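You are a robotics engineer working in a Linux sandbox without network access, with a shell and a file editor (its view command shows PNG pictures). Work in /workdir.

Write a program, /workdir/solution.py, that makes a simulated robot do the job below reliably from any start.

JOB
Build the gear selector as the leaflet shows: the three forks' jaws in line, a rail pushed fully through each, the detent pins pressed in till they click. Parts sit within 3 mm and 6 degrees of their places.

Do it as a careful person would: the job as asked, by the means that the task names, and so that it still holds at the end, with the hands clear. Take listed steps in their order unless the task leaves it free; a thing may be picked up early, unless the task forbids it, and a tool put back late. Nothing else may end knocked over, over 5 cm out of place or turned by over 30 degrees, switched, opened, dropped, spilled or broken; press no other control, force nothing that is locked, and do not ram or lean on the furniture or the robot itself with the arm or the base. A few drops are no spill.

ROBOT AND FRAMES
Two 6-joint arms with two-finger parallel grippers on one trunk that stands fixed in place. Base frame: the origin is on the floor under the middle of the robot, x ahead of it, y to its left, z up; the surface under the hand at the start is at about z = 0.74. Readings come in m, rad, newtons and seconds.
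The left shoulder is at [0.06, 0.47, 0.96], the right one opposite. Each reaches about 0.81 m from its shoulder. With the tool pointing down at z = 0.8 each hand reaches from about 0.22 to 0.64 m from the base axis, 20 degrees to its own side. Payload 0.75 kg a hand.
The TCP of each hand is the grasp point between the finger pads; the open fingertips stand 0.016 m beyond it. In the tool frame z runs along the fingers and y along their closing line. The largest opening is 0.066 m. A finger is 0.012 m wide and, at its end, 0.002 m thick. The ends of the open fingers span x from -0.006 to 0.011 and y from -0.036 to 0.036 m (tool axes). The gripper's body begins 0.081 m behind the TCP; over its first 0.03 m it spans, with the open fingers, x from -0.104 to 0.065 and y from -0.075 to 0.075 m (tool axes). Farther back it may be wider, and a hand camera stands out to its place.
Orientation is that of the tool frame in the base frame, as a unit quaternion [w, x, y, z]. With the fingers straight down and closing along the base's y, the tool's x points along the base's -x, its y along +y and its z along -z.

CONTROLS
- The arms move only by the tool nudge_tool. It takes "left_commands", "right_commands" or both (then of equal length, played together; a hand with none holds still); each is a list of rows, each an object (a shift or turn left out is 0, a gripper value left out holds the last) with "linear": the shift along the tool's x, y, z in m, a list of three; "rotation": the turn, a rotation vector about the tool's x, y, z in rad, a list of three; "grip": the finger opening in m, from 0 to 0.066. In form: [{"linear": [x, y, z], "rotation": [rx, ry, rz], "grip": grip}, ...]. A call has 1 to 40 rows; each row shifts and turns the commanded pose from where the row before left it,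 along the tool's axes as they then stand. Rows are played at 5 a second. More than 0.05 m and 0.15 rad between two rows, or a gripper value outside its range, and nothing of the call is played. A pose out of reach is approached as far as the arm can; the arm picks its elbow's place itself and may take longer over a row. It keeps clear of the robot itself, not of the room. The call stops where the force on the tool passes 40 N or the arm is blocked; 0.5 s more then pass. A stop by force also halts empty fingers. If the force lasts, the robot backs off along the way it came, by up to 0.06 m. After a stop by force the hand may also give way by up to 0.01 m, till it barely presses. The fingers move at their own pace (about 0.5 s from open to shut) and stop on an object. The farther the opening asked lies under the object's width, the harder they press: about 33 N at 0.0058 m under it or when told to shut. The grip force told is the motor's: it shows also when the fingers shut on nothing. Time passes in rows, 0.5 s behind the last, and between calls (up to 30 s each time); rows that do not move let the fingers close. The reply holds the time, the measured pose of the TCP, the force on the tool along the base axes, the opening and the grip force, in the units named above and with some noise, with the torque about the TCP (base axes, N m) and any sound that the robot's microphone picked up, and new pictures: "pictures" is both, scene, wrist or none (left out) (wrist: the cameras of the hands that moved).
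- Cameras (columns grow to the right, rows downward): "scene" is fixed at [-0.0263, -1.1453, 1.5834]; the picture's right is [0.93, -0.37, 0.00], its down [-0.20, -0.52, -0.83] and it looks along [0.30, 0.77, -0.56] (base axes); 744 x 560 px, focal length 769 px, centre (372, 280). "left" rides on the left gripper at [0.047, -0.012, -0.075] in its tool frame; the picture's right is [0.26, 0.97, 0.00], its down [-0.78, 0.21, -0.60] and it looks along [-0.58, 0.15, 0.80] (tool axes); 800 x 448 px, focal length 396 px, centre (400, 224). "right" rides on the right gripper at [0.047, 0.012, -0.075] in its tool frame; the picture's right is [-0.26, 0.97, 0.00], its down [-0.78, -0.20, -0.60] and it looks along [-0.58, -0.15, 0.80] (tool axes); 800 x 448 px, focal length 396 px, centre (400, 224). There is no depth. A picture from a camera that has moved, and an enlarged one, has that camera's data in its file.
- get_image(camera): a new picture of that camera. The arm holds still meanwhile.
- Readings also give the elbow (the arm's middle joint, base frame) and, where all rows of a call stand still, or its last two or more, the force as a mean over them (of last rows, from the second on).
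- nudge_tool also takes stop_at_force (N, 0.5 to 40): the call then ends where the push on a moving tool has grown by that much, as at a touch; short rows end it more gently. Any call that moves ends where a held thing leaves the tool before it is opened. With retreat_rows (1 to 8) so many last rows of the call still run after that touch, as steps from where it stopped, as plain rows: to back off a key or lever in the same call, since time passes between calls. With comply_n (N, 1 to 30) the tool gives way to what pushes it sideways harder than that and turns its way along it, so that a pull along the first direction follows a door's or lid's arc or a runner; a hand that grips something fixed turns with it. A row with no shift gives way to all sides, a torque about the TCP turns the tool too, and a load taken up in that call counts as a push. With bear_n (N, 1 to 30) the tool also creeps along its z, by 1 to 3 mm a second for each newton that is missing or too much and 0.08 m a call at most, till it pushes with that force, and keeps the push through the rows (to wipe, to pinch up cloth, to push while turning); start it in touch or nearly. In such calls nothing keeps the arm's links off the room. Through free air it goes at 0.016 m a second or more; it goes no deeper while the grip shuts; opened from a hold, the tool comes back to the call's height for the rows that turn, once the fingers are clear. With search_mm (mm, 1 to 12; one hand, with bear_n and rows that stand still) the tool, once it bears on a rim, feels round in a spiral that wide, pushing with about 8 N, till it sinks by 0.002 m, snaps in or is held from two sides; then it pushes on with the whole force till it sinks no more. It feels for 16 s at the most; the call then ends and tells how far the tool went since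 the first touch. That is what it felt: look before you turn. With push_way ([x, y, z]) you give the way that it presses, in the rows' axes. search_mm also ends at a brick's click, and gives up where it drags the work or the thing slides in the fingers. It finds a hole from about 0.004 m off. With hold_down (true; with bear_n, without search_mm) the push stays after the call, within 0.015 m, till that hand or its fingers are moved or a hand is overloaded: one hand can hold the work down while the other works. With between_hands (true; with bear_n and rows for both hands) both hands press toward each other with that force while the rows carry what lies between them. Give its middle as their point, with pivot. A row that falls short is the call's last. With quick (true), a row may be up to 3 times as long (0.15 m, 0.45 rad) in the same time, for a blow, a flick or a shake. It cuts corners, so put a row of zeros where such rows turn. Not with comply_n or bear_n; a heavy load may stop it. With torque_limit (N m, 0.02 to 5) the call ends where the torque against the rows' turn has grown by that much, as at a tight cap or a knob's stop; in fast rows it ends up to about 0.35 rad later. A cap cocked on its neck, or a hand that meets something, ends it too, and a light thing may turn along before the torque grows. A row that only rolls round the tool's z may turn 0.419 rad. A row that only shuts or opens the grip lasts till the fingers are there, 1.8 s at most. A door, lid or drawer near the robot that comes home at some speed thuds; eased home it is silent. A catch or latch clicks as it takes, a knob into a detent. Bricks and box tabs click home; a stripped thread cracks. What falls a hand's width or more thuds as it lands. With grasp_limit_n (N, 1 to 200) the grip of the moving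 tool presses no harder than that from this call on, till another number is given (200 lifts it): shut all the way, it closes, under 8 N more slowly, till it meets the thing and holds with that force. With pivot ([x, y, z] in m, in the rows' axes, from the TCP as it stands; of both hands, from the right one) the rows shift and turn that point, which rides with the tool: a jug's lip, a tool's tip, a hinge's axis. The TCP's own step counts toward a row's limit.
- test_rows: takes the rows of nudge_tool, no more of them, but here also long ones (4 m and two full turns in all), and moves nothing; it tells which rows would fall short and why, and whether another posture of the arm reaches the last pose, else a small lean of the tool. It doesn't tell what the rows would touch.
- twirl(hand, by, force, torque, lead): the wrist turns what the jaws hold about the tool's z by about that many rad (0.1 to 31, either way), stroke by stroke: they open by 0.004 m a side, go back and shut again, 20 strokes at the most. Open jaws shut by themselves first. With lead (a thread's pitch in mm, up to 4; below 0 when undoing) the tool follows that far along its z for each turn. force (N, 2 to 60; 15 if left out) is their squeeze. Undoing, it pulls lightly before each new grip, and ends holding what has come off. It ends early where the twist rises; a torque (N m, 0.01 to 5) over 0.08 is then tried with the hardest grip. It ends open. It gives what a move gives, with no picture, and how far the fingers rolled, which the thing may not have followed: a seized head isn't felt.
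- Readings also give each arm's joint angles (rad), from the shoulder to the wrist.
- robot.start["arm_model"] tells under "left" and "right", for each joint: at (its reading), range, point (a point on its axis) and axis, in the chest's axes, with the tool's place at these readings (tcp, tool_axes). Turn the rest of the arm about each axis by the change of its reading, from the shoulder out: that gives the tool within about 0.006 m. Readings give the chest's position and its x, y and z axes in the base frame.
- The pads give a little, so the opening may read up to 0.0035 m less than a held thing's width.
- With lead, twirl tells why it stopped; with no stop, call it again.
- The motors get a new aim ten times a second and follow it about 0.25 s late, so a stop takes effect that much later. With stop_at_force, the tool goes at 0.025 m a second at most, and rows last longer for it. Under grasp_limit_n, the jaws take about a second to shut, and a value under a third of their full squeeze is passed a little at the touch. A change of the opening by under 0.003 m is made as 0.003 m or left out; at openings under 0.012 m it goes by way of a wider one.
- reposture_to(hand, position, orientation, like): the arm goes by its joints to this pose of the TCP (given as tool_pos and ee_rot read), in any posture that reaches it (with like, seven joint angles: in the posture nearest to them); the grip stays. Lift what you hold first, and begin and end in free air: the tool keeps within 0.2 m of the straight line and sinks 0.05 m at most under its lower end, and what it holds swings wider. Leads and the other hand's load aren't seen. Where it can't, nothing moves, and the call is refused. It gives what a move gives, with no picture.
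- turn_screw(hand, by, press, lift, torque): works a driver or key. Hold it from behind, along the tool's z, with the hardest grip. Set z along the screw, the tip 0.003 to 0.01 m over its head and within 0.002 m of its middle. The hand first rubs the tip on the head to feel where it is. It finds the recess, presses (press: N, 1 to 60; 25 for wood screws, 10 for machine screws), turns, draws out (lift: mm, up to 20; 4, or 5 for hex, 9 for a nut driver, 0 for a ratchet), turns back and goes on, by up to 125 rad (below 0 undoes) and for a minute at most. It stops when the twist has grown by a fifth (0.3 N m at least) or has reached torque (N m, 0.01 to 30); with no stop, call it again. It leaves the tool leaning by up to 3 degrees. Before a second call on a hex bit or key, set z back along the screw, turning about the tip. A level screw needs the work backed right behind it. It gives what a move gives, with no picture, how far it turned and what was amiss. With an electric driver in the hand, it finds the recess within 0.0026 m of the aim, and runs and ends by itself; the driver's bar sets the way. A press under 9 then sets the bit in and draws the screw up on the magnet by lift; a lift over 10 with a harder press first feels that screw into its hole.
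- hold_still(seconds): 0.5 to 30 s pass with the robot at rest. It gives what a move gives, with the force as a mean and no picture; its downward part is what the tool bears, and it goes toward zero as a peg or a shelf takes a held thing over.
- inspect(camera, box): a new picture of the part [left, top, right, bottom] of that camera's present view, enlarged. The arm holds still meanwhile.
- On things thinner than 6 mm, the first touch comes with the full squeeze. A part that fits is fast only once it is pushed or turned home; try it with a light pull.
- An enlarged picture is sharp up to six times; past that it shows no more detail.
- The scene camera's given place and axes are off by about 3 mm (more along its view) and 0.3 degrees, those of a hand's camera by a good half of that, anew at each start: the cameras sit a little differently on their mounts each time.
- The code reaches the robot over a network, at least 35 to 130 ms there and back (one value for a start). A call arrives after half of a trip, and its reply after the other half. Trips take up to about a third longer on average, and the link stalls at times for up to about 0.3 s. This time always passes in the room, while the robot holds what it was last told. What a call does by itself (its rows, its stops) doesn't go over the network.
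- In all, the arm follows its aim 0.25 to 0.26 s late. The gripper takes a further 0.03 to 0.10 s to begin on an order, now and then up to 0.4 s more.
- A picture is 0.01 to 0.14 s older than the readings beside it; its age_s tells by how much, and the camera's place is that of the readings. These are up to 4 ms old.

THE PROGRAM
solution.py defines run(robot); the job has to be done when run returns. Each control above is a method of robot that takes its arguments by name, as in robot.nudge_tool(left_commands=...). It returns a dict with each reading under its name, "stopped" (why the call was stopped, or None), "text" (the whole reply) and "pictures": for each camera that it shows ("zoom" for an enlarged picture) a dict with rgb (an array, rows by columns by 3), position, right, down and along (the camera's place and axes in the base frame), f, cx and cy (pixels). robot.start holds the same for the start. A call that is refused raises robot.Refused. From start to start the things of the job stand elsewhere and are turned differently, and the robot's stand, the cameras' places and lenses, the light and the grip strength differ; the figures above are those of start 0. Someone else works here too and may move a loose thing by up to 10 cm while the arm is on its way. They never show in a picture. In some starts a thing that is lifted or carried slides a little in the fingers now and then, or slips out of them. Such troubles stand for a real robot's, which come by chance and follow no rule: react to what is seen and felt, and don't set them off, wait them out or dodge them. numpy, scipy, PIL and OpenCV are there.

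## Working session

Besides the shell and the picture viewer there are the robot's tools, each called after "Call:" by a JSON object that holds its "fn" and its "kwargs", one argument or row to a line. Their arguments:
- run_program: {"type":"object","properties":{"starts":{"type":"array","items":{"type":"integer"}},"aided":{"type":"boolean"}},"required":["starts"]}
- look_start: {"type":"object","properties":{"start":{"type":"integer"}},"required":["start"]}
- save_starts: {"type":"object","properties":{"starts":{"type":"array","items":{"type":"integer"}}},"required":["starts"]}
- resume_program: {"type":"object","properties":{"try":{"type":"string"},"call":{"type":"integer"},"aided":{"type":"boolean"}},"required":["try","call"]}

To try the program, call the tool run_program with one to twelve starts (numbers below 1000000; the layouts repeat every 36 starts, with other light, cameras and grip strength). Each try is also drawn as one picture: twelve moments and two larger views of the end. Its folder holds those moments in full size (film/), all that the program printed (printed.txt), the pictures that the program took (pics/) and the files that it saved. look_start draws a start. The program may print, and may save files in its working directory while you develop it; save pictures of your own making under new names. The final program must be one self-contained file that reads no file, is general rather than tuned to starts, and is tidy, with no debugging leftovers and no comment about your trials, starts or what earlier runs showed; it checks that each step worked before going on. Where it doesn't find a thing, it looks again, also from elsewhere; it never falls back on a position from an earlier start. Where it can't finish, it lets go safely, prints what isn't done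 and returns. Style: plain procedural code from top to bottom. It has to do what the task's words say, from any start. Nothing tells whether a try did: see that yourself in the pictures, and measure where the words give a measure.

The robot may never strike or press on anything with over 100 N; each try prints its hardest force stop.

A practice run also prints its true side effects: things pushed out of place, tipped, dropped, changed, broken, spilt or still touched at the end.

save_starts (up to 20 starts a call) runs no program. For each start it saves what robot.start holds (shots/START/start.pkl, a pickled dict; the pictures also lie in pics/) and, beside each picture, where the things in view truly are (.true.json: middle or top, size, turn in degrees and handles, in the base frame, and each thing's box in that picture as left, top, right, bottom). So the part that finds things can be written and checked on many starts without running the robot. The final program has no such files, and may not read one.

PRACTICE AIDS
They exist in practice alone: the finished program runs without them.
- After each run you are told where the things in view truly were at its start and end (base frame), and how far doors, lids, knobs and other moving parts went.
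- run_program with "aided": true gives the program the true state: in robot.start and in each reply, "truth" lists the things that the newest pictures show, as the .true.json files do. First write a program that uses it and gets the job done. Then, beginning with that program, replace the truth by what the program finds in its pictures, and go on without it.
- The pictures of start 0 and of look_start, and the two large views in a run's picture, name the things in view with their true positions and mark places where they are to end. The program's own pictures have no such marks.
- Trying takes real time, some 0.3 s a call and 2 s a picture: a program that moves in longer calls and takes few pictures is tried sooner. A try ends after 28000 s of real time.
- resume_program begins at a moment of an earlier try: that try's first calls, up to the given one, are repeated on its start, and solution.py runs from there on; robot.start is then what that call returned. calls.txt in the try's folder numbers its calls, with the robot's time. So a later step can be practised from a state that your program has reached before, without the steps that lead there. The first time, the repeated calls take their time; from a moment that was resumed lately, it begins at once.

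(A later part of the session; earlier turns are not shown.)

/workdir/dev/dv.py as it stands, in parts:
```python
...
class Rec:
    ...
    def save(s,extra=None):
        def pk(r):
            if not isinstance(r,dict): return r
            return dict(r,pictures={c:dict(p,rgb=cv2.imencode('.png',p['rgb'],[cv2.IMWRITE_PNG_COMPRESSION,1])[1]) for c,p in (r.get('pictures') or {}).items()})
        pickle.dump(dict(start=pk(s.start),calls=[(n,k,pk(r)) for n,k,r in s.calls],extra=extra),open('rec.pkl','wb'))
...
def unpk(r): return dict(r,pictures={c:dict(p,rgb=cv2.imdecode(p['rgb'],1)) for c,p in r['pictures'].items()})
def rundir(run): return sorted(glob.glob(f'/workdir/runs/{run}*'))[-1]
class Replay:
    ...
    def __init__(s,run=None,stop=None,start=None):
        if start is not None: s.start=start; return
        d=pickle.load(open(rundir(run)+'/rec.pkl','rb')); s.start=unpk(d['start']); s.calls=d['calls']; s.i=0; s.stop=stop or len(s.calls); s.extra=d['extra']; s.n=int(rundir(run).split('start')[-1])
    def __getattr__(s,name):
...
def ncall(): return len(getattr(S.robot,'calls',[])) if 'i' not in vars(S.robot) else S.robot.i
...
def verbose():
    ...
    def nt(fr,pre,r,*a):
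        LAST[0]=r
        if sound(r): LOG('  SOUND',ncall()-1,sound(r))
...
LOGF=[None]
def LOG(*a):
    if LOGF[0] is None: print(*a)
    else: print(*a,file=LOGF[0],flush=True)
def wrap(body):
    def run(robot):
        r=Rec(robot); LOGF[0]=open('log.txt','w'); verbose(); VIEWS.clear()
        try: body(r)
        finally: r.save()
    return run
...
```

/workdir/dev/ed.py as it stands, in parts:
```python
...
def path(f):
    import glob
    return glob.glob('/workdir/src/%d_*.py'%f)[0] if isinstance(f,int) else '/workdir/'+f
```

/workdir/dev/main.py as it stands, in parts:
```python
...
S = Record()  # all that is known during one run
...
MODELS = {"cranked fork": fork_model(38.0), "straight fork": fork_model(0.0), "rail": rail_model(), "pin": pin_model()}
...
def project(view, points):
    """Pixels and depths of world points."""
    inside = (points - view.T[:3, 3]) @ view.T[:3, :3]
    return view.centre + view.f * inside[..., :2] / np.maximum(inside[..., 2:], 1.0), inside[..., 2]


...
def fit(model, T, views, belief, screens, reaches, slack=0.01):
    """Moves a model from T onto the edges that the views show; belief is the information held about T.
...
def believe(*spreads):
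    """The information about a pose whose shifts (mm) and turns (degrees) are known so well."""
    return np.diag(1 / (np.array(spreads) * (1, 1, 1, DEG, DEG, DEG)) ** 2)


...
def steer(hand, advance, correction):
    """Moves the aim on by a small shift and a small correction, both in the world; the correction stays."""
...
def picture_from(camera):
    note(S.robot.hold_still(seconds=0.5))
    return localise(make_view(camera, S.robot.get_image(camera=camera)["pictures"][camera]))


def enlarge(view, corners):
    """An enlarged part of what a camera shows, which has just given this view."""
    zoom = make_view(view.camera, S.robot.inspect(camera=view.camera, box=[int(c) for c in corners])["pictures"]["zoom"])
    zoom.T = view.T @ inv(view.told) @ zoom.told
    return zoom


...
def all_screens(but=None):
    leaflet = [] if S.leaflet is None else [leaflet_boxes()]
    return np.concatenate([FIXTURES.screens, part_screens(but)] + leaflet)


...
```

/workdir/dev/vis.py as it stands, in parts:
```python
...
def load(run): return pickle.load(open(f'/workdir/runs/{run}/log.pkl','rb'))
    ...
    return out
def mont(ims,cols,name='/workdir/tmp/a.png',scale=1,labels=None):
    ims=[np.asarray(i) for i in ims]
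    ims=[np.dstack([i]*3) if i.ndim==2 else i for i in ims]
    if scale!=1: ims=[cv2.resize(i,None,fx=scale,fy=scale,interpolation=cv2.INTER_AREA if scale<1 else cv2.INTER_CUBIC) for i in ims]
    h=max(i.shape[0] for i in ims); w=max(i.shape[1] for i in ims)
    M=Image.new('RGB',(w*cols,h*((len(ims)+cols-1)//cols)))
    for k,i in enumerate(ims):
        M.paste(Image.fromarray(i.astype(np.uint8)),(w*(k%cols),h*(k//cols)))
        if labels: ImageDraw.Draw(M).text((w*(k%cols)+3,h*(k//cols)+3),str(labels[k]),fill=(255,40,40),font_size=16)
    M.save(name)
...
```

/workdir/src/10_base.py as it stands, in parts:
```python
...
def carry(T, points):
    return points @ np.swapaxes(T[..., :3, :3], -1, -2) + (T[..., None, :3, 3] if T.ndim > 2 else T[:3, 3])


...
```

View /workdir/runs/022_start5/film.png

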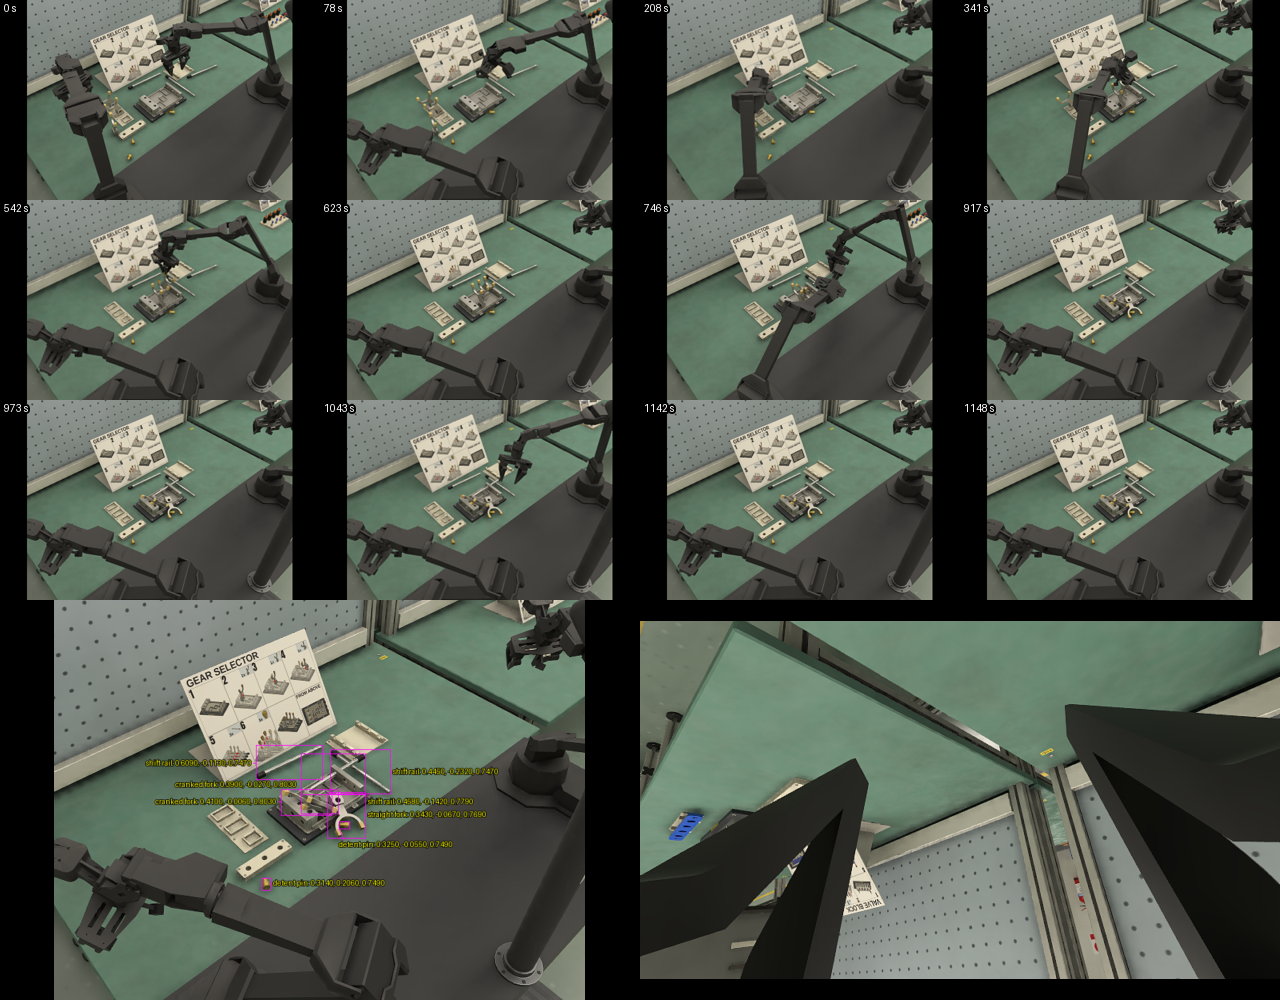

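```bash
cd /workdir; awk '/^MOVE 377/{f=1} f' runs/022_start5/log.txt | grep -v "view call\|stir" | awk '/bench/{exit} 1' | cut -c1-150 | awk '$1!="step" || ($2<442) || ($2>=490&&$2<=510) || $2>603'
```

```text
MOVE 377 rai r c1.6(0.3+1.3) w12 tilt 14/14 cpu 103
  refit 381 rail q 0.60 n 82 doubt 3.58 [ 0.9  0.7  0.9 -0.1  0.1  0. ] r0.60
    step 382 behind 0.0 left 32.6 side [-0.8  0.   0. ] rot [-6.  5.  3.] F [3. 2. 3.] 
    step 383 behind 0.0 left 28.3 side [-0.3 -0.1  0. ] rot [-7.  6.  4.] F [2. 1. 3.] 
    step 384 behind 0.0 left 24.5 side [ 0.6 -0.2  0. ] rot [ 0. -8. -4.] F [2. 2. 3.] 
    step 385 behind 0.0 left 19.9 side [-0.2 -0.5  0.1] rot [-2. -0. -5.] F [2. 1. 3.] 
    step 386 behind 0.0 left 16.6 side [-0.  0. -0.] rot [ 0. -1. -4.] F [1. 1. 2.] 
    step 387 behind 0.0 left 13.2 side [ 0.4  0.1 -0.1] rot [-0. -3. -2.] F [1. 1. 3.] 
    step 388 behind 0.0 left 9.3 side [-0.2 -0.5  0.1] rot [-1. -1. -2.] F [1. 1. 3.] 
    step 389 behind 0.0 left 4.7 side [-0.1  0.2 -0. ] rot [-1. -0. -1.] F [1. 0. 3.] 
    step 390 behind 0.0 left 0.5 side [ 0.6 -0.3  0.1] rot [-2. -2. -1.] F [1. 1. 3.] 
    step 391 behind 0.0 left -0.5 side [ 0.2 -0.3  0.1] rot [-1. -3. -1.] F [3. 1. 3.] 
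 crept 391 take_hold left -0.5
 grip 392 right 0 -> 11.2
  measure_held 402 rail q 0.38 n 231 doubt 1.11 [ 0.2  0.1 -2.7 -0.  -0.3  0.1] r0.64 s0.28 s0.41
  measure_held 408 rail q 0.51 n 391 doubt 0.56 [ 0.3  1.   1.4  0.   0.  -0.1] r0.53 s0.44 s0.41 l0.60 l0.66
  measure_held 413 rail q 0.46 n 575 doubt 0.39 [-0.3  0.3  0.2  0.   0.2 -0.2] r0.48 s0.45 s0.41 l0.59 l0.64 l0.43 l0.30
  measure_held 418 rail q 0.42 n 758 doubt 0.35 [-0.7  0.5  0.3  0.   0.1 -0.1] r0.23 s0.45 s0.41 l0.59 l0.63 l0.42 l0.29 l0.41 l0.31
    step 420 behind 0.0 left 14.6 side [ 0.3  0.  -2.2] rot [-1.  4. -5.] F [-6. -2. -1.] 
    step 421 behind 0.0 left 11.3 side [ 0.6  0.  -1. ] rot [-1.  5. -6.] F [-6. -2. -1.] 
    step 422 behind 0.0 left 7.3 side [-0.9  0.  -0.8] rot [-4.  3.  4.] F [-5. -1. -1.] 
    step 423 behind 0.0 left 5.5 side [-1.2  0.  -0.1] rot [-1.  3.  5.] F [-4. -2. -1.] 
    step 424 behind 0.3 left 2.2 side [0.5 0.  1.4] rot [ 1. -1.  4.] F [-8. -1. -1.] 
    step 425 behind 0.0 left 0.4 side [-0.2  0.   1.1] rot [ 1. -0.  6.] F [-6. -2. -1.] 
    step 426 behind 0.0 left -0.6 side [-0.3  0.   1.3] rot [ 1. -0.  6.] F [-6. -2.  0.] 
 crept 426 feed_in left -0.6
    step 427 behind 0.0 left 130.4 side [-0.7  0.   0.2] rot [0. 4. 3.] F [-7. -3.  1.] 
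    step 428 behind 0.0 left 125.8 side [-0.1  0.   0.2] rot [ 1.  4. -0.] F [-7. -3.  1.] 
    step 429 behind 0.0 left 120.7 side [ 0.1  0.  -0.3] rot [1. 3. 3.] F [-6. -3. -0.] 
    step 430 behind 0.0 left 115.9 side [ 0.8  0.  -0.3] rot [0. 2. 2.] F [-7. -4.  0.] 
    step 431 behind 0.0 left 111.0 side [ 0.8  0.  -0.3] rot [0. 2. 3.] F [-6. -2. -1.] 
    step 432 behind 0.0 left 107.1 side [ 0.5  0.  -0.6] rot [-1.  3.  1.] F [-6. -4.  2.] 
    step 433 behind 0.0 left 105.7 side [ 2.1  0.  -1.2] rot [-5.  1.  4.] F [-8. -6.  2.] 
    step 434 behind 2.8 left 103.1 side [ 2.   0.  -1.4] rot [-10.  -1.   5.] F [-8. -9.  0.] 
    step 435 behind 4.1 left 103.1 side [ 2.2  0.  -2.1] rot [-16.   0.   2.] F [ -8. -12.   0.] 
 crept 435 feed_in left 103.1
    step 441 behind 0.0 left 101.7 side [-0.8  0.  -9.3] rot [-18.  15.  -2.] F [ -2. -13.  -6.] 
 crept 441 feed_in left 101.7
  measure_held 449 rail q 0.37 n 104 doubt 1.21 [-3.   1.2  0.8 -0.7 -2.2  2.6] r0.29 s0.41
  measure_held 454 rail q 0.41 n 248 doubt 0.74 [ 0.7 -0.   0.3  0.4  2.1 -1.6] r0.31 s0.42 l0.58 l0.34
  measure_held 459 rail q 0.51 n 407 doubt 0.67 [-0.5 -0.1 -0.8  0.1  0.4 -0.6] r0.29 s0.41 l0.59 l0.52 l0.59 l0.52
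  measure_held 464 rail q 0.51 n 577 doubt 0.66 [ 0.2 -0.  -0.1  0.1 -0.  -0.3] r0.29 s0.38 l0.60 l0.50 l0.60 l0.52 l0.58 l0.51
  measure_held 471 rail q 0.32 n 28 doubt 8.05 [ 1.9 -0.1 -0.6 -0.2  0.3  0.8] r0.32
  measure_held 476 rail q 0.46 n 218 doubt 1.00 [ 1.8 -0.3  0.2 -0.1 -0.9  0.2] r0.33 l0.55 l0.42
  measure_held 481 rail q 0.39 n 401 doubt 0.39 [ 0.2 -0.2  0.   0.1  0.1 -0.3] r0.22 l0.55 l0.42 l0.39 l0.26
  measure_held 486 rail q 0.38 n 564 doubt 0.36 [ 0.7 -0.7 -0.4 -0.   0.   0. ] r0.10 l0.55 l0.42 l0.40 l0.30 l0.40 l0.30
    step 490 behind 0.0 left 8.0 side [ 0.9  0.  -0.4] rot [-2.  1. -3.] F [-3. -1. -2.] 
    step 491 behind 0.0 left 5.5 side [ 0.3  0.  -0.4] rot [-2.  3. -5.] F [-3. -2. -0.] 
    step 492 behind 0.0 left 2.3 side [-0.8  0.  -0.5] rot [-3.  5. -4.] F [-4. -2. -1.] 
    step 493 behind 0.0 left 0.1 side [-1.3  0.  -0.3] rot [-3.  6. -4.] F [-5. -2. -0.] 
 crept 493 feed_in left 0.1
    step 494 behind 0.0 left 128.1 side [0.2 0.  1.4] rot [-3.  1. -5.] F [-7. -3. -0.] 
    step 495 behind 0.0 left 123.0 side [-0.3  0.   0.8] rot [-3.  4. -5.] F [-8. -2.  1.] 
    step 496 behind 0.0 left 118.3 side [-0.9  0.   0.8] rot [-4.  6. -7.] F [-7. -2. -0.] 
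    step 497 behind 0.0 left 113.8 side [-0.5  0.   0.8] rot [-4. -1. -2.] F [-6. -2.  0.] 
    step 498 behind 0.0 left 108.9 side [-0.4  0.   0.7] rot [-3. -2. -2.] F [-5. -4.  0.] 
    step 499 behind 0.0 left 103.6 side [-0.5  0.   0.7] rot [-3. -2. -3.] F [-6. -3. -0.] 
    step 500 behind 0.0 left 101.8 side [0.4 0.  0.3] rot [-7. -4.  1.] F [-7. -5.  2.] 
    step 501 behind 2.3 left 99.8 side [ 1.5  0.  -0.8] rot [-8. -2.  3.] F [-6. -7.  0.] 
    step 502 behind 4.2 left 99.4 side [ 1.7  0.  -1.6] rot [-8. -1.  1.] F [ -7. -11.   1.] 
    step 503 behind 8.6 left 99.2 side [ 2.3  0.  -2.5] rot [-14.  -0.  -2.] F [ -9. -16.  -0.] 
 crept 503 feed_in left 99.2
    step 509 behind 0.0 left 97.3 side [-0.2  0.  -9.3] rot [-13.  15.  -3.] F [  1. -14.  -5.] 
 crept 509 feed_in left 97.3
  measure_held 517 rail q 0.43 n 108 doubt 1.46 [-3.7  0.7  0.3 -0.1  0.1  0.4] r0.31 s0.47
  measure_held 522 rail q 0.50 n 283 doubt 0.68 [ 0.1  0.3 -0.2 -0.  -0.3  0.1] r0.29 s0.45 l0.62 l0.51
  measure_held 527 rail q 0.51 n 457 doubt 0.64 [-0.   0.2  0.1  0.  -0.1 -0. ] r0.27 s0.44 l0.61 l0.50 l0.60 l0.51
  measure_held 532 rail q 0.51 n 628 doubt 0.64 [-0.1  0.1 -0.   0.  -0.  -0.1] r0.28 s0.41 l0.60 l0.50 l0.61 l0.51 l0.56 l0.50
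 crept 540 feed_in left 101.8
 crept 546 feed_in left 100.3
  measure_held 554 rail q 0.42 n 63 doubt 1.49 [-0.8 -0.4  1.2 -0.1  1.1  0.5] r0.29 s0.53
  measure_held 559 rail q 0.53 n 221 doubt 0.73 [ 0.6 -0.1 -0.7  0.  -0.1 -0. ] r0.31 s0.52 l0.62 l0.54
  measure_held 564 rail q 0.54 n 375 doubt 0.69 [-0.1  0.  -0.1  0.  -0.  -0.1] r0.31 s0.47 l0.61 l0.53 l0.62 l0.54
  measure_held 569 rail q 0.54 n 553 doubt 0.69 [-0.  -0.  -0.1  0.  -0.  -0.1] r0.29 s0.41 l0.61 l0.52 l0.61 l0.54 l0.61 l0.52
 crept 577 feed_in left 101.5
 crept 583 feed_in left 99.8
  measure_held 591 rail q 0.43 n 59 doubt 1.46 [-0.5 -0.2  1.  -0.1  0.9  0.4] r0.33 s0.52
  measure_held 596 rail q 0.52 n 242 doubt 0.72 [ 0.1  0.1 -0.4  0.  -0.2 -0. ] r0.32 s0.49 l0.61 l0.52
  measure_held 601 rail q 0.53 n 420 doubt 0.67 [-0.1  0.1 -0.1  0.  -0.  -0.1] r0.30 s0.46 l0.61 l0.51 l0.60 l0.53
  measure_held 606 rail q 0.53 n 599 doubt 0.65 [-0.1  0.  -0.1  0.  -0.1 -0. ] r0.29 s0.44 l0.60 l0.50 l0.61 l0.53 l0.59 l0.52
    step 608 behind 0.0 left 119.0 side [-0.1  0.   3.7] rot [ 3. -0. -0.] F [-4. -3.  1.] 
    step 609 behind 0.0 left 114.6 side [-0.5  0.   2. ] rot [ 2.  2. -1.] F [-3. -3.  1.] 
    step 610 behind 0.0 left 109.2 side [-0.1  0.   1.3] rot [1. 2. 2.] F [-4. -3.  0.] 
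    step 611 behind 0.0 left 104.5 side [-0.   0.   0.7] rot [1. 3. 2.] F [-3. -3.  0.] 
    step 612 behind 0.0 left 102.2 side [0.6 0.  0.2] rot [-3.  1.  4.] F [-5. -6.  1.] 
    step 613 behind 1.4 left 97.1 side [ 0.5  0.  -0.1] rot [-4.  2.  2.] F [-5. -4. -0.] 
    step 614 behind 0.0 left 91.7 side [0.7 0.  0.5] rot [-2.  0.  2.] F [-4. -5.  1.] 
    step 615 behind 0.0 left 86.0 side [ 0.6  0.  -0. ] rot [-2.  0.  2.] F [-5. -5.  1.] 
    step 616 behind 0.0 left 81.4 side [ 1.4  0.  -0. ] rot [-2. -2.  5.] F [-5. -6. -0.] 
    step 617 behind 0.0 left 75.8 side [ 1.3  0.  -0.1] rot [-2. -3.  6.] F [-5. -5.  0.] 
    step 618 behind 0.0 left 71.5 side [ 1.3  0.  -0.1] rot [-2. -3.  3.] F [-5. -5. -0.] 
    step 619 behind 0.0 left 66.9 side [ 1.2  0.  -0.1] rot [-3. -4.  3.] F [-4. -5. -0.] 
    step 620 behind 0.0 left 60.9 side [ 1.5  0.  -0.1] rot [-3. -4.  4.] F [-4. -5.  0.] 
    step 621 behind 0.0 left 56.5 side [1.2 0.  0.2] rot [-3. -4.  3.] F [-4. -5.  0.] 
    step 622 behind 0.0 left 51.7 side [1.2 0.  0.4] rot [-3. -4.  3.] F [-4. -6. -0.] 
    step 623 behind 0.0 left 46.7 side [1.2 0.  0.4] rot [-4. -4.  4.] F [-3. -5.  0.] 
    step 624 behind 0.0 left 43.2 side [1.3 0.  0.5] rot [-5. -5.  0.] F [-3. -5.  0.] 
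    step 625 behind 0.0 left 38.1 side [1.2 0.  0.3] rot [-5. -5.  1.] F [-4. -7.  1.] 
    step 626 behind 0.0 left 33.7 side [1.4 0.  0.2] rot [-6. -6.  2.] F [-3. -6. -0.] 
    step 627 behind 0.0 left 28.9 side [ 1.6  0.  -0.4] rot [-4. -1.  5.] F [-4. -6.  0.] 
    step 628 behind 0.0 left 24.0 side [ 1.3  0.  -0.3] rot [-2.  1.  1.] F [-4. -8. -0.] 
    step 629 behind 0.0 left 18.5 side [1.4 0.  0.3] rot [0. 1. 0.] F [-4. -7.  0.] 
    step 630 behind 0.0 left 14.3 side [1.7 0.  0.3] rot [-1. -1.  2.] F [-2. -7.  1.] 
    step 631 behind 0.0 left 9.1 side [1.6 0.  0.5] rot [-2. -1.  1.] F [-3. -6.  0.] 
    step 632 behind 0.0 left 4.4 side [1.7 0.  0.1] rot [-1. -2.  2.] F [-4. -6.  2.] 
    step 633 behind 0.0 left 2.4 side [1.6 0.  0.1] rot [-4. -2.  1.] F [-1. -9.  0.] 
    step 634 behind 1.3 left -0.5 side [1.8 0.  0.2] rot [-3. -3. -0.] F [-1. -7.  2.] 
 crept 634 feed_in left -0.5
 grip 636 right 22 -> 22.3
  refit 650 rail q 0.43 n 354 doubt 0.32 [-1.4  3.3  1.2  0.8 -0.2  0. ] s0.52 s0.29 r0.54 r0.29
 examined 650 rail [ 38.5 -82.5  42.2] [ 0.01  1.   -0.  ] short 68.2252170468392 [ -1.3 -68.2   2.2]
```

```bash
cd /workdir/dev; cat > pics.py <<'EOF'
from dv import *
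d=pickle.load(open(rundir(sys.argv[1])+'/rec.pkl','rb')); ims=[]
if sys.argv[2]=='list':
    print([(i,n[0],k['camera']) for i,(n,k,r) in enumerate(d['calls']) if int(sys.argv[3])<=i<=int(sys.argv[4]) and isinstance(r,dict) and r.get('pictures')]); sys.exit()
for i in map(int,sys.argv[2:]):
    im=list(unpk(d['calls'][i][2])['pictures'].values())[0]['rgb']; im=cv2.resize(im,(640,int(640*im.shape[0]/im.shape[1]))); im=np.uint8(255*(im/255)**.8)
    cv2.putText(im,str(i),(5,20),0,.7,(255,255,0),2); ims.append(im)
h=max(i.shape[0] for i in ims); ims=[np.pad(i,((0,h-i.shape[0]),(0,0),(0,0))) for i in ims]+[np.zeros((h,640,3),np.uint8)]*(len(ims)%2)
cv2.imwrite('/workdir/tmp/a.png',np.vstack([np.hstack(ims[k:k+2]) for k in range(0,len(ims),2)])[...,::-1])
EOF
python pics.py 022_start5 list 396 470
```

```text
[(396, 'g', 'right'), (397, 'i', 'right'), (399, 'g', 'scene'), (400, 'i', 'scene'), (401, 'i', 'scene'), (405, 'g', 'left'), (406, 'i', 'left'), (407, 'i', 'left'), (410, 'g', 'left'), (411, 'i', 'left'), (412, 'i', 'left'), (415, 'g', 'left'), (416, 'i', 'left'), (417, 'i', 'left'), (444, 'g', 'right'), (445, 'i', 'right'), (447, 'g', 'scene'), (448, 'i', 'scene'), (451, 'g', 'left'), (452, 'i', 'left'), (453, 'i', 'left'), (456, 'g', 'left'), (457, 'i', 'left'), (458, 'i', 'left'), (461, 'g', 'left'), (462, 'i', 'left'), (463, 'i', 'left'), (467, 'g', 'right'), (468, 'i', 'right'), (470, 'g', 'scene')]
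```

```bash
cd /workdir/dev; python pics.py 022_start5 407 412 448 453 458 463
```

```text
(no output)
```

View /workdir/tmp/a.png

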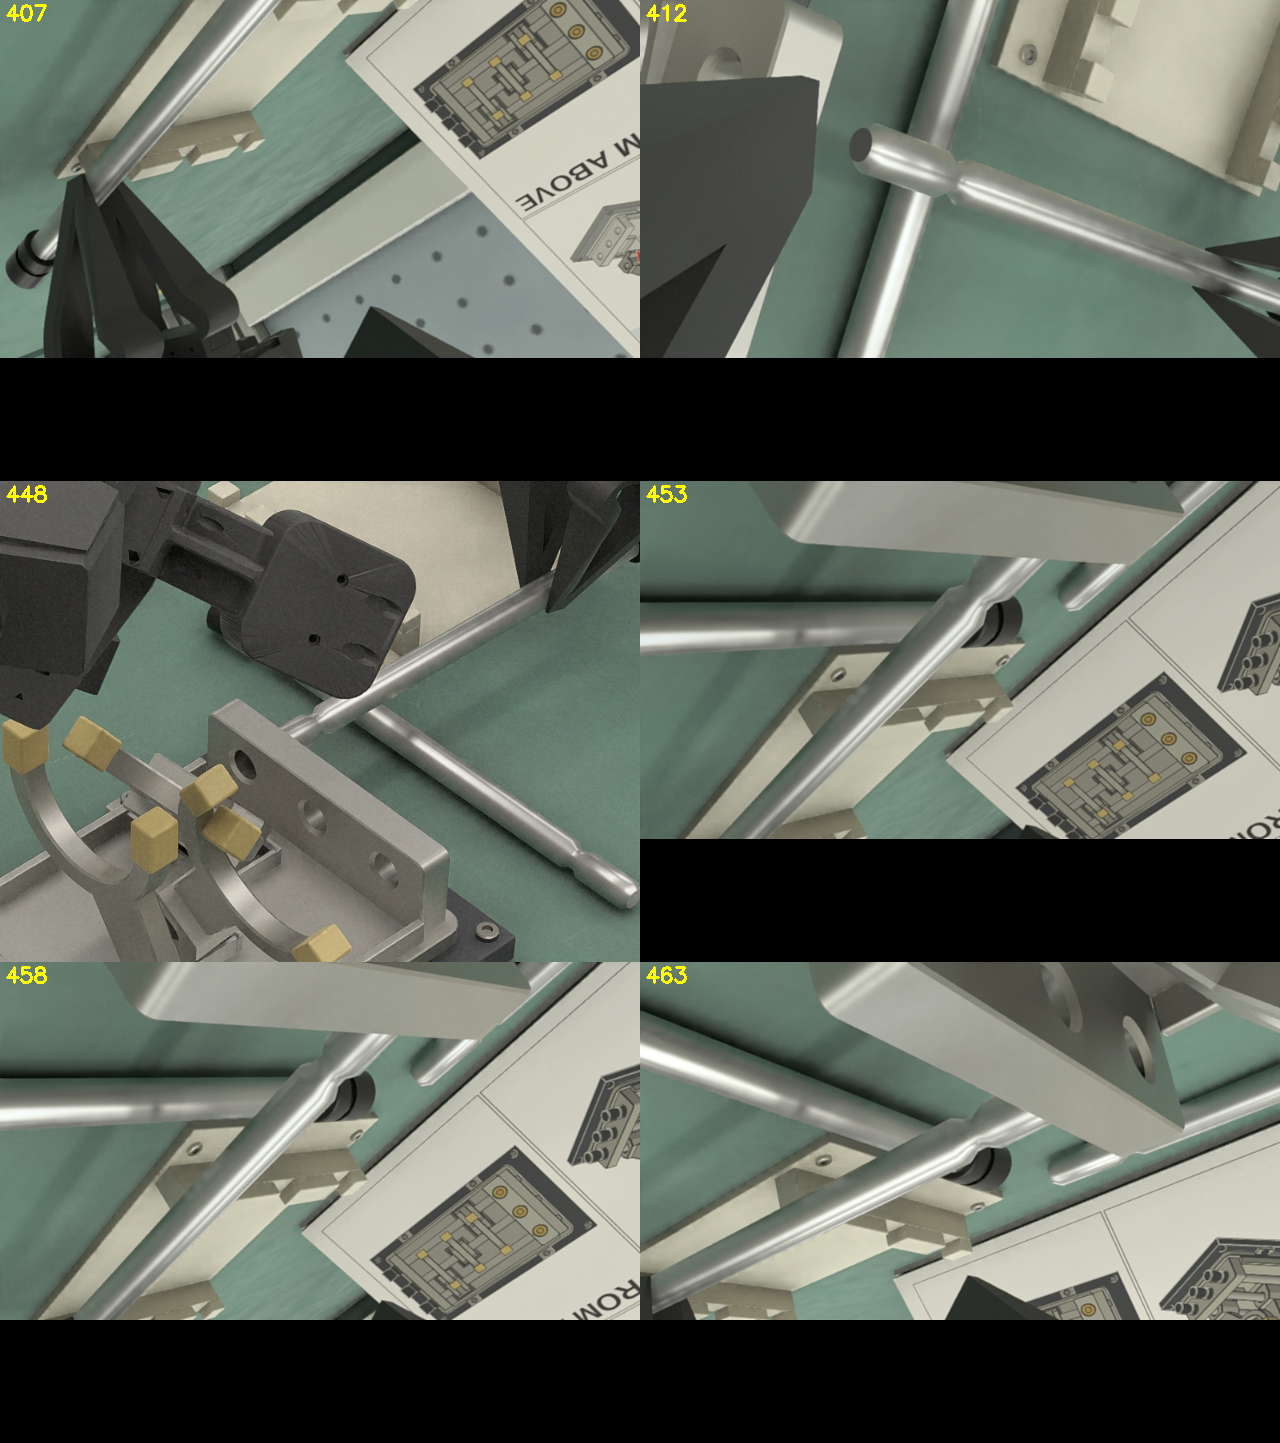

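```bash
cd /workdir/dev; export OMP_NUM_THREADS=1 OPENBLAS_NUM_THREADS=1; cat > mksnap.py <<'EOF'
# state after call index N-1 of a run (made with the present code), for resume_program(call=N)
from dv import *
import copy
run,N=sys.argv[1],int(sys.argv[2]); verbose(); LOGF[0]=open(os.devnull,'w'); nt=M.note
def f(r):
    nt(r)
    if S.robot.i==N:
        fr=sys._getframe(1); L={}
        while fr:
            if fr.f_code.co_name in('feed_in','creep','steer','set_down'): L[fr.f_code.co_name]=dict(fr.f_locals)
            fr=fr.f_back
        if 'steer' in L: a=S.arm[L['steer']['hand']]; a.planned=a.reading
        pickle.dump(dict({k:v for k,v in vars(S).items() if k!='robot'},L=L),open(rundir(run)+'/snap%d.pkl'%N,'wb')); print('saved',list(L)); raise End
    return r
M.note=f
try: M.run(Replay(run))
except End as e: print(e.args)
EOF
python mksnap.py 022_start5 431; sed -n 431p ../runs/022_start5/calls.txt
cat > x8.py <<'EOF'
from dv import *
def look(tag):
    rail=S.arm['right'].held; fork=min((p for p in S.parts if 'fork' in p.kind),key=lambda p:p.T[1,3])
    v=picture_from('scene'); u,z=project(v,np.array([20,-70,75.])); h=v.size*75*v.f/z/v.size[1]; zoom=enlarge(v,[*(u-h),*(u+h)])
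    r=M.fit(MODELS[fork.kind],fork.T,[zoom],believe(.5,.5,.5,8,2,2),all_screens(fork),(6,4,2.5,1.5,1)); fork.T=r.T
    tip=carry(rail.T,225*Z); rep=LAST[0]
    LOG(tag,ncall(),'tip',(tip-[38,-73.6,40]).round(1),'dir',(rail.T[:3,2]*1e3).round()[[0,2]],'F',np.round(rep['right_ft_force']),'fork top',(carry(r.T,np.array([38,0,100]))-[0,-62,120]).round(1),'q%.2f'%r.quality)
def body(robot):
    S.__dict__.update(pickle.load(open(rundir('022_start5')+'/snap431.pkl','rb'))); S.robot=robot
    c=S.L['creep']; look('start')
    steer('right',5*Y,np.eye(4))
    for k in range(16):
        steer('right',1.2*Y,np.eye(4)); look(k)
EOF
cat > ../solution.py <<'EOF'
import sys; sys.path.insert(0,'/workdir/dev')
import dv,x8
run=dv.wrap(x8.body)
EOF
```

```text
saved ['steer', 'creep', 'feed_in', 'set_down']
()
431 710.9 s nudge_tool
```

Call:
{"fn": "resume_program", "kwargs": {
  "try": "022_start5",
  "call": 431
}}

```text
start 5: the program ran to its end; ended at 754 s after 68 calls; force stops 0; side effects: sl rail0 is still touched; picture: runs/023_start5/film.png
truly, at the start (base frame, m): cranked fork middle [0.505, 0.175, 0.799], turned 0.0 degrees; straight fork middle [0.413, 0.235, 0.795], turned 73.0 degrees; cranked fork middle [0.565, 0.175, 0.799], turned 0.0 degrees; shift rail middle [0.447, -0.426, 0.748], turned 80.0 degrees; shift rail middle [0.445, -0.232, 0.747], turned 1.0 degrees; shift rail middle [0.609, -0.113, 0.747], turned 86.0 degrees; detent pin middle [0.254, 0.273, 0.749], turned 118.0 degrees; detent pin middle [0.326, -0.056, 0.749], turned 43.0 degrees; detent pin middle [0.314, 0.206, 0.749], turned -28.0 degrees; leaflet middle [0.75, -0.128, 0.873], turned -90.0 degrees
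truly, at the end (base frame, m): cranked fork middle [0.412, -0.038, 0.815], turned -90.0 degrees; straight fork middle [0.388, -0.071, 0.814], turned 89.0 degrees; cranked fork middle [0.426, -0.094, 0.812], turned 90.0 degrees; shift rail middle [0.461, -0.244, 0.779], turned -88.0 degrees; shift rail middle [0.445, -0.232, 0.747], turned 1.0 degrees; detent pin middle [0.254, 0.273, 0.749], turned 118.0 degrees; detent pin middle [0.326, -0.056, 0.749], turned 43.0 degrees; detent pin middle [0.314, 0.206, 0.749], turned -28.0 degrees; leaflet middle [0.75, -0.128, 0.873], turned -90.0 degrees
```

```bash
cd /workdir; grep tip runs/023*/log.txt
```

```text
start 3 tip [  0.2 -10.7  -0.2] dir [-4. -0.] F [-7. -2. -0.] fork top [ 0.2 -0.8 -0.8] q0.07
0 8 tip [ 0.7 -4.6 -0.3] dir [-4. -0.] F [-6. -3. -0.] fork top [ 0.3 -0.7 -1.6] q0.09
1 12 tip [ 0.8 -3.2 -0.4] dir [-5. -0.] F [-5. -1.  0.] fork top [ 0.1 -0.  -1.8] q0.09
2 16 tip [ 0.7 -2.4 -0.5] dir [-6. -1.] F [-6. -3.  1.] fork top [ 0.4 -3.3 -2.6] q0.08
3 20 tip [ 1.  -2.2 -0.6] dir [-7. -2.] F [-5. -4. -0.] fork top [ 1.2 -7.2 -3.4] q0.09
4 24 tip [ 1.4 -2.  -0.7] dir [-7. -3.] F [-6. -4.  0.] fork top [ 1.3 -8.1 -3.4] q0.10
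5 28 tip [ 1.4 -1.6 -0.8] dir [-8. -4.] F [-5. -5. -0.] fork top [ 2.  -7.9 -2.6] q0.11
6 32 tip [ 1.7 -1.4 -1.3] dir [-8. -7.] F [-6. -6.  0.] fork top [ 3.1 -7.8 -2. ] q0.10
7 36 tip [ 1.9 -0.9 -1.1] dir [-9. -6.] F [-7. -7.  2.] fork top [ 3.9 -7.  -1.5] q0.12
8 40 tip [ 1.9 -0.6 -1.6] dir [-10.  -7.] F [-5. -6.  0.] fork top [ 3.9 -6.8 -1.3] q0.13
9 44 tip [ 2.1 -0.6 -1.9] dir [-10.  -9.] F [-5. -8.  0.] fork top [ 4.1 -6.4 -1.2] q0.12
10 48 tip [ 2.5 -0.3 -2.5] dir [ -9. -11.] F [-7. -9.  0.] fork top [ 4.1 -6.5 -1.1] q0.12
11 52 tip [ 2.6 -0.  -3.5] dir [ -9. -13.] F [ -7. -10.   1.] fork top [ 3.9 -6.7 -1.2] q0.12
12 56 tip [ 2.6  0.2 -3.7] dir [-10. -14.] F [ -6. -10.  -0.] fork top [ 4.  -6.7 -1.1] q0.12
13 60 tip [ 2.8  0.5 -4.2] dir [-11. -15.] F [ -8. -11.   0.] fork top [ 4.  -6.6 -1.1] q0.12
14 64 tip [ 2.9  0.9 -4.3] dir [-11. -15.] F [ -6. -11.   0.] fork top [ 3.6 -7.1 -1.2] q0.12
15 68 tip [ 3.   1.7 -4.9] dir [-10. -17.] F [ -6. -13.   1.] fork top [ 3.5 -7.5 -1.2] q0.12
```

```bash
cd /workdir; ls; ls dev src; wc -l src/*.py; ls runs | tail -12
```

```text
dev
pics
runs
shots
solution.py
src
start0
tmp
dev:
__pycache__
ba0.py
ba1.py
build.sh
dv.py
ed.py
edge.py
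hmodel.py
kin.py
kin0.py
lg.sh
lib0.py
main.py
mksnap.py
mock.py
pics.py
t1.py
t10.py
t11.py
t12.py
t13.py
t14.py
t15.py
t16.py
t17.py
t18.py
t19.py
t2.py
t20.py
t21.py
t22.py
t23.py
t24.py
t25.py
t26.py
t27.py
t28.py
t29.py
t3.py
t30.py
t31.py
t32.py
t33.py
t34.py
t35.py
t36.py
t37.py
t38.py
t39.py
t4.py
t5.py
t6.py
t7.py
t8.py
t9.py
vis.py
x1.py
x2.py
x3.py
x4.py
x5.py
x6.py
x7.py
x8.py

src:
10_base.py
20_models.py
30_vision.py
40_motion.py
50_paths.py
60_find.py
70_plan.py
80_steps.py
90_run.py
  175 src/10_base.py
  206 src/20_models.py
  257 src/30_vision.py
  219 src/40_motion.py
  207 src/50_paths.py
  255 src/60_find.py
  192 src/70_plan.py
  251 src/80_steps.py
  163 src/90_run.py
 1925 total
015_start16
015_start2
016_start4
017_start4
018_start4
019_start16
019_start2
020_start2
021_start2
022_start3
022_start5
023_start5
```

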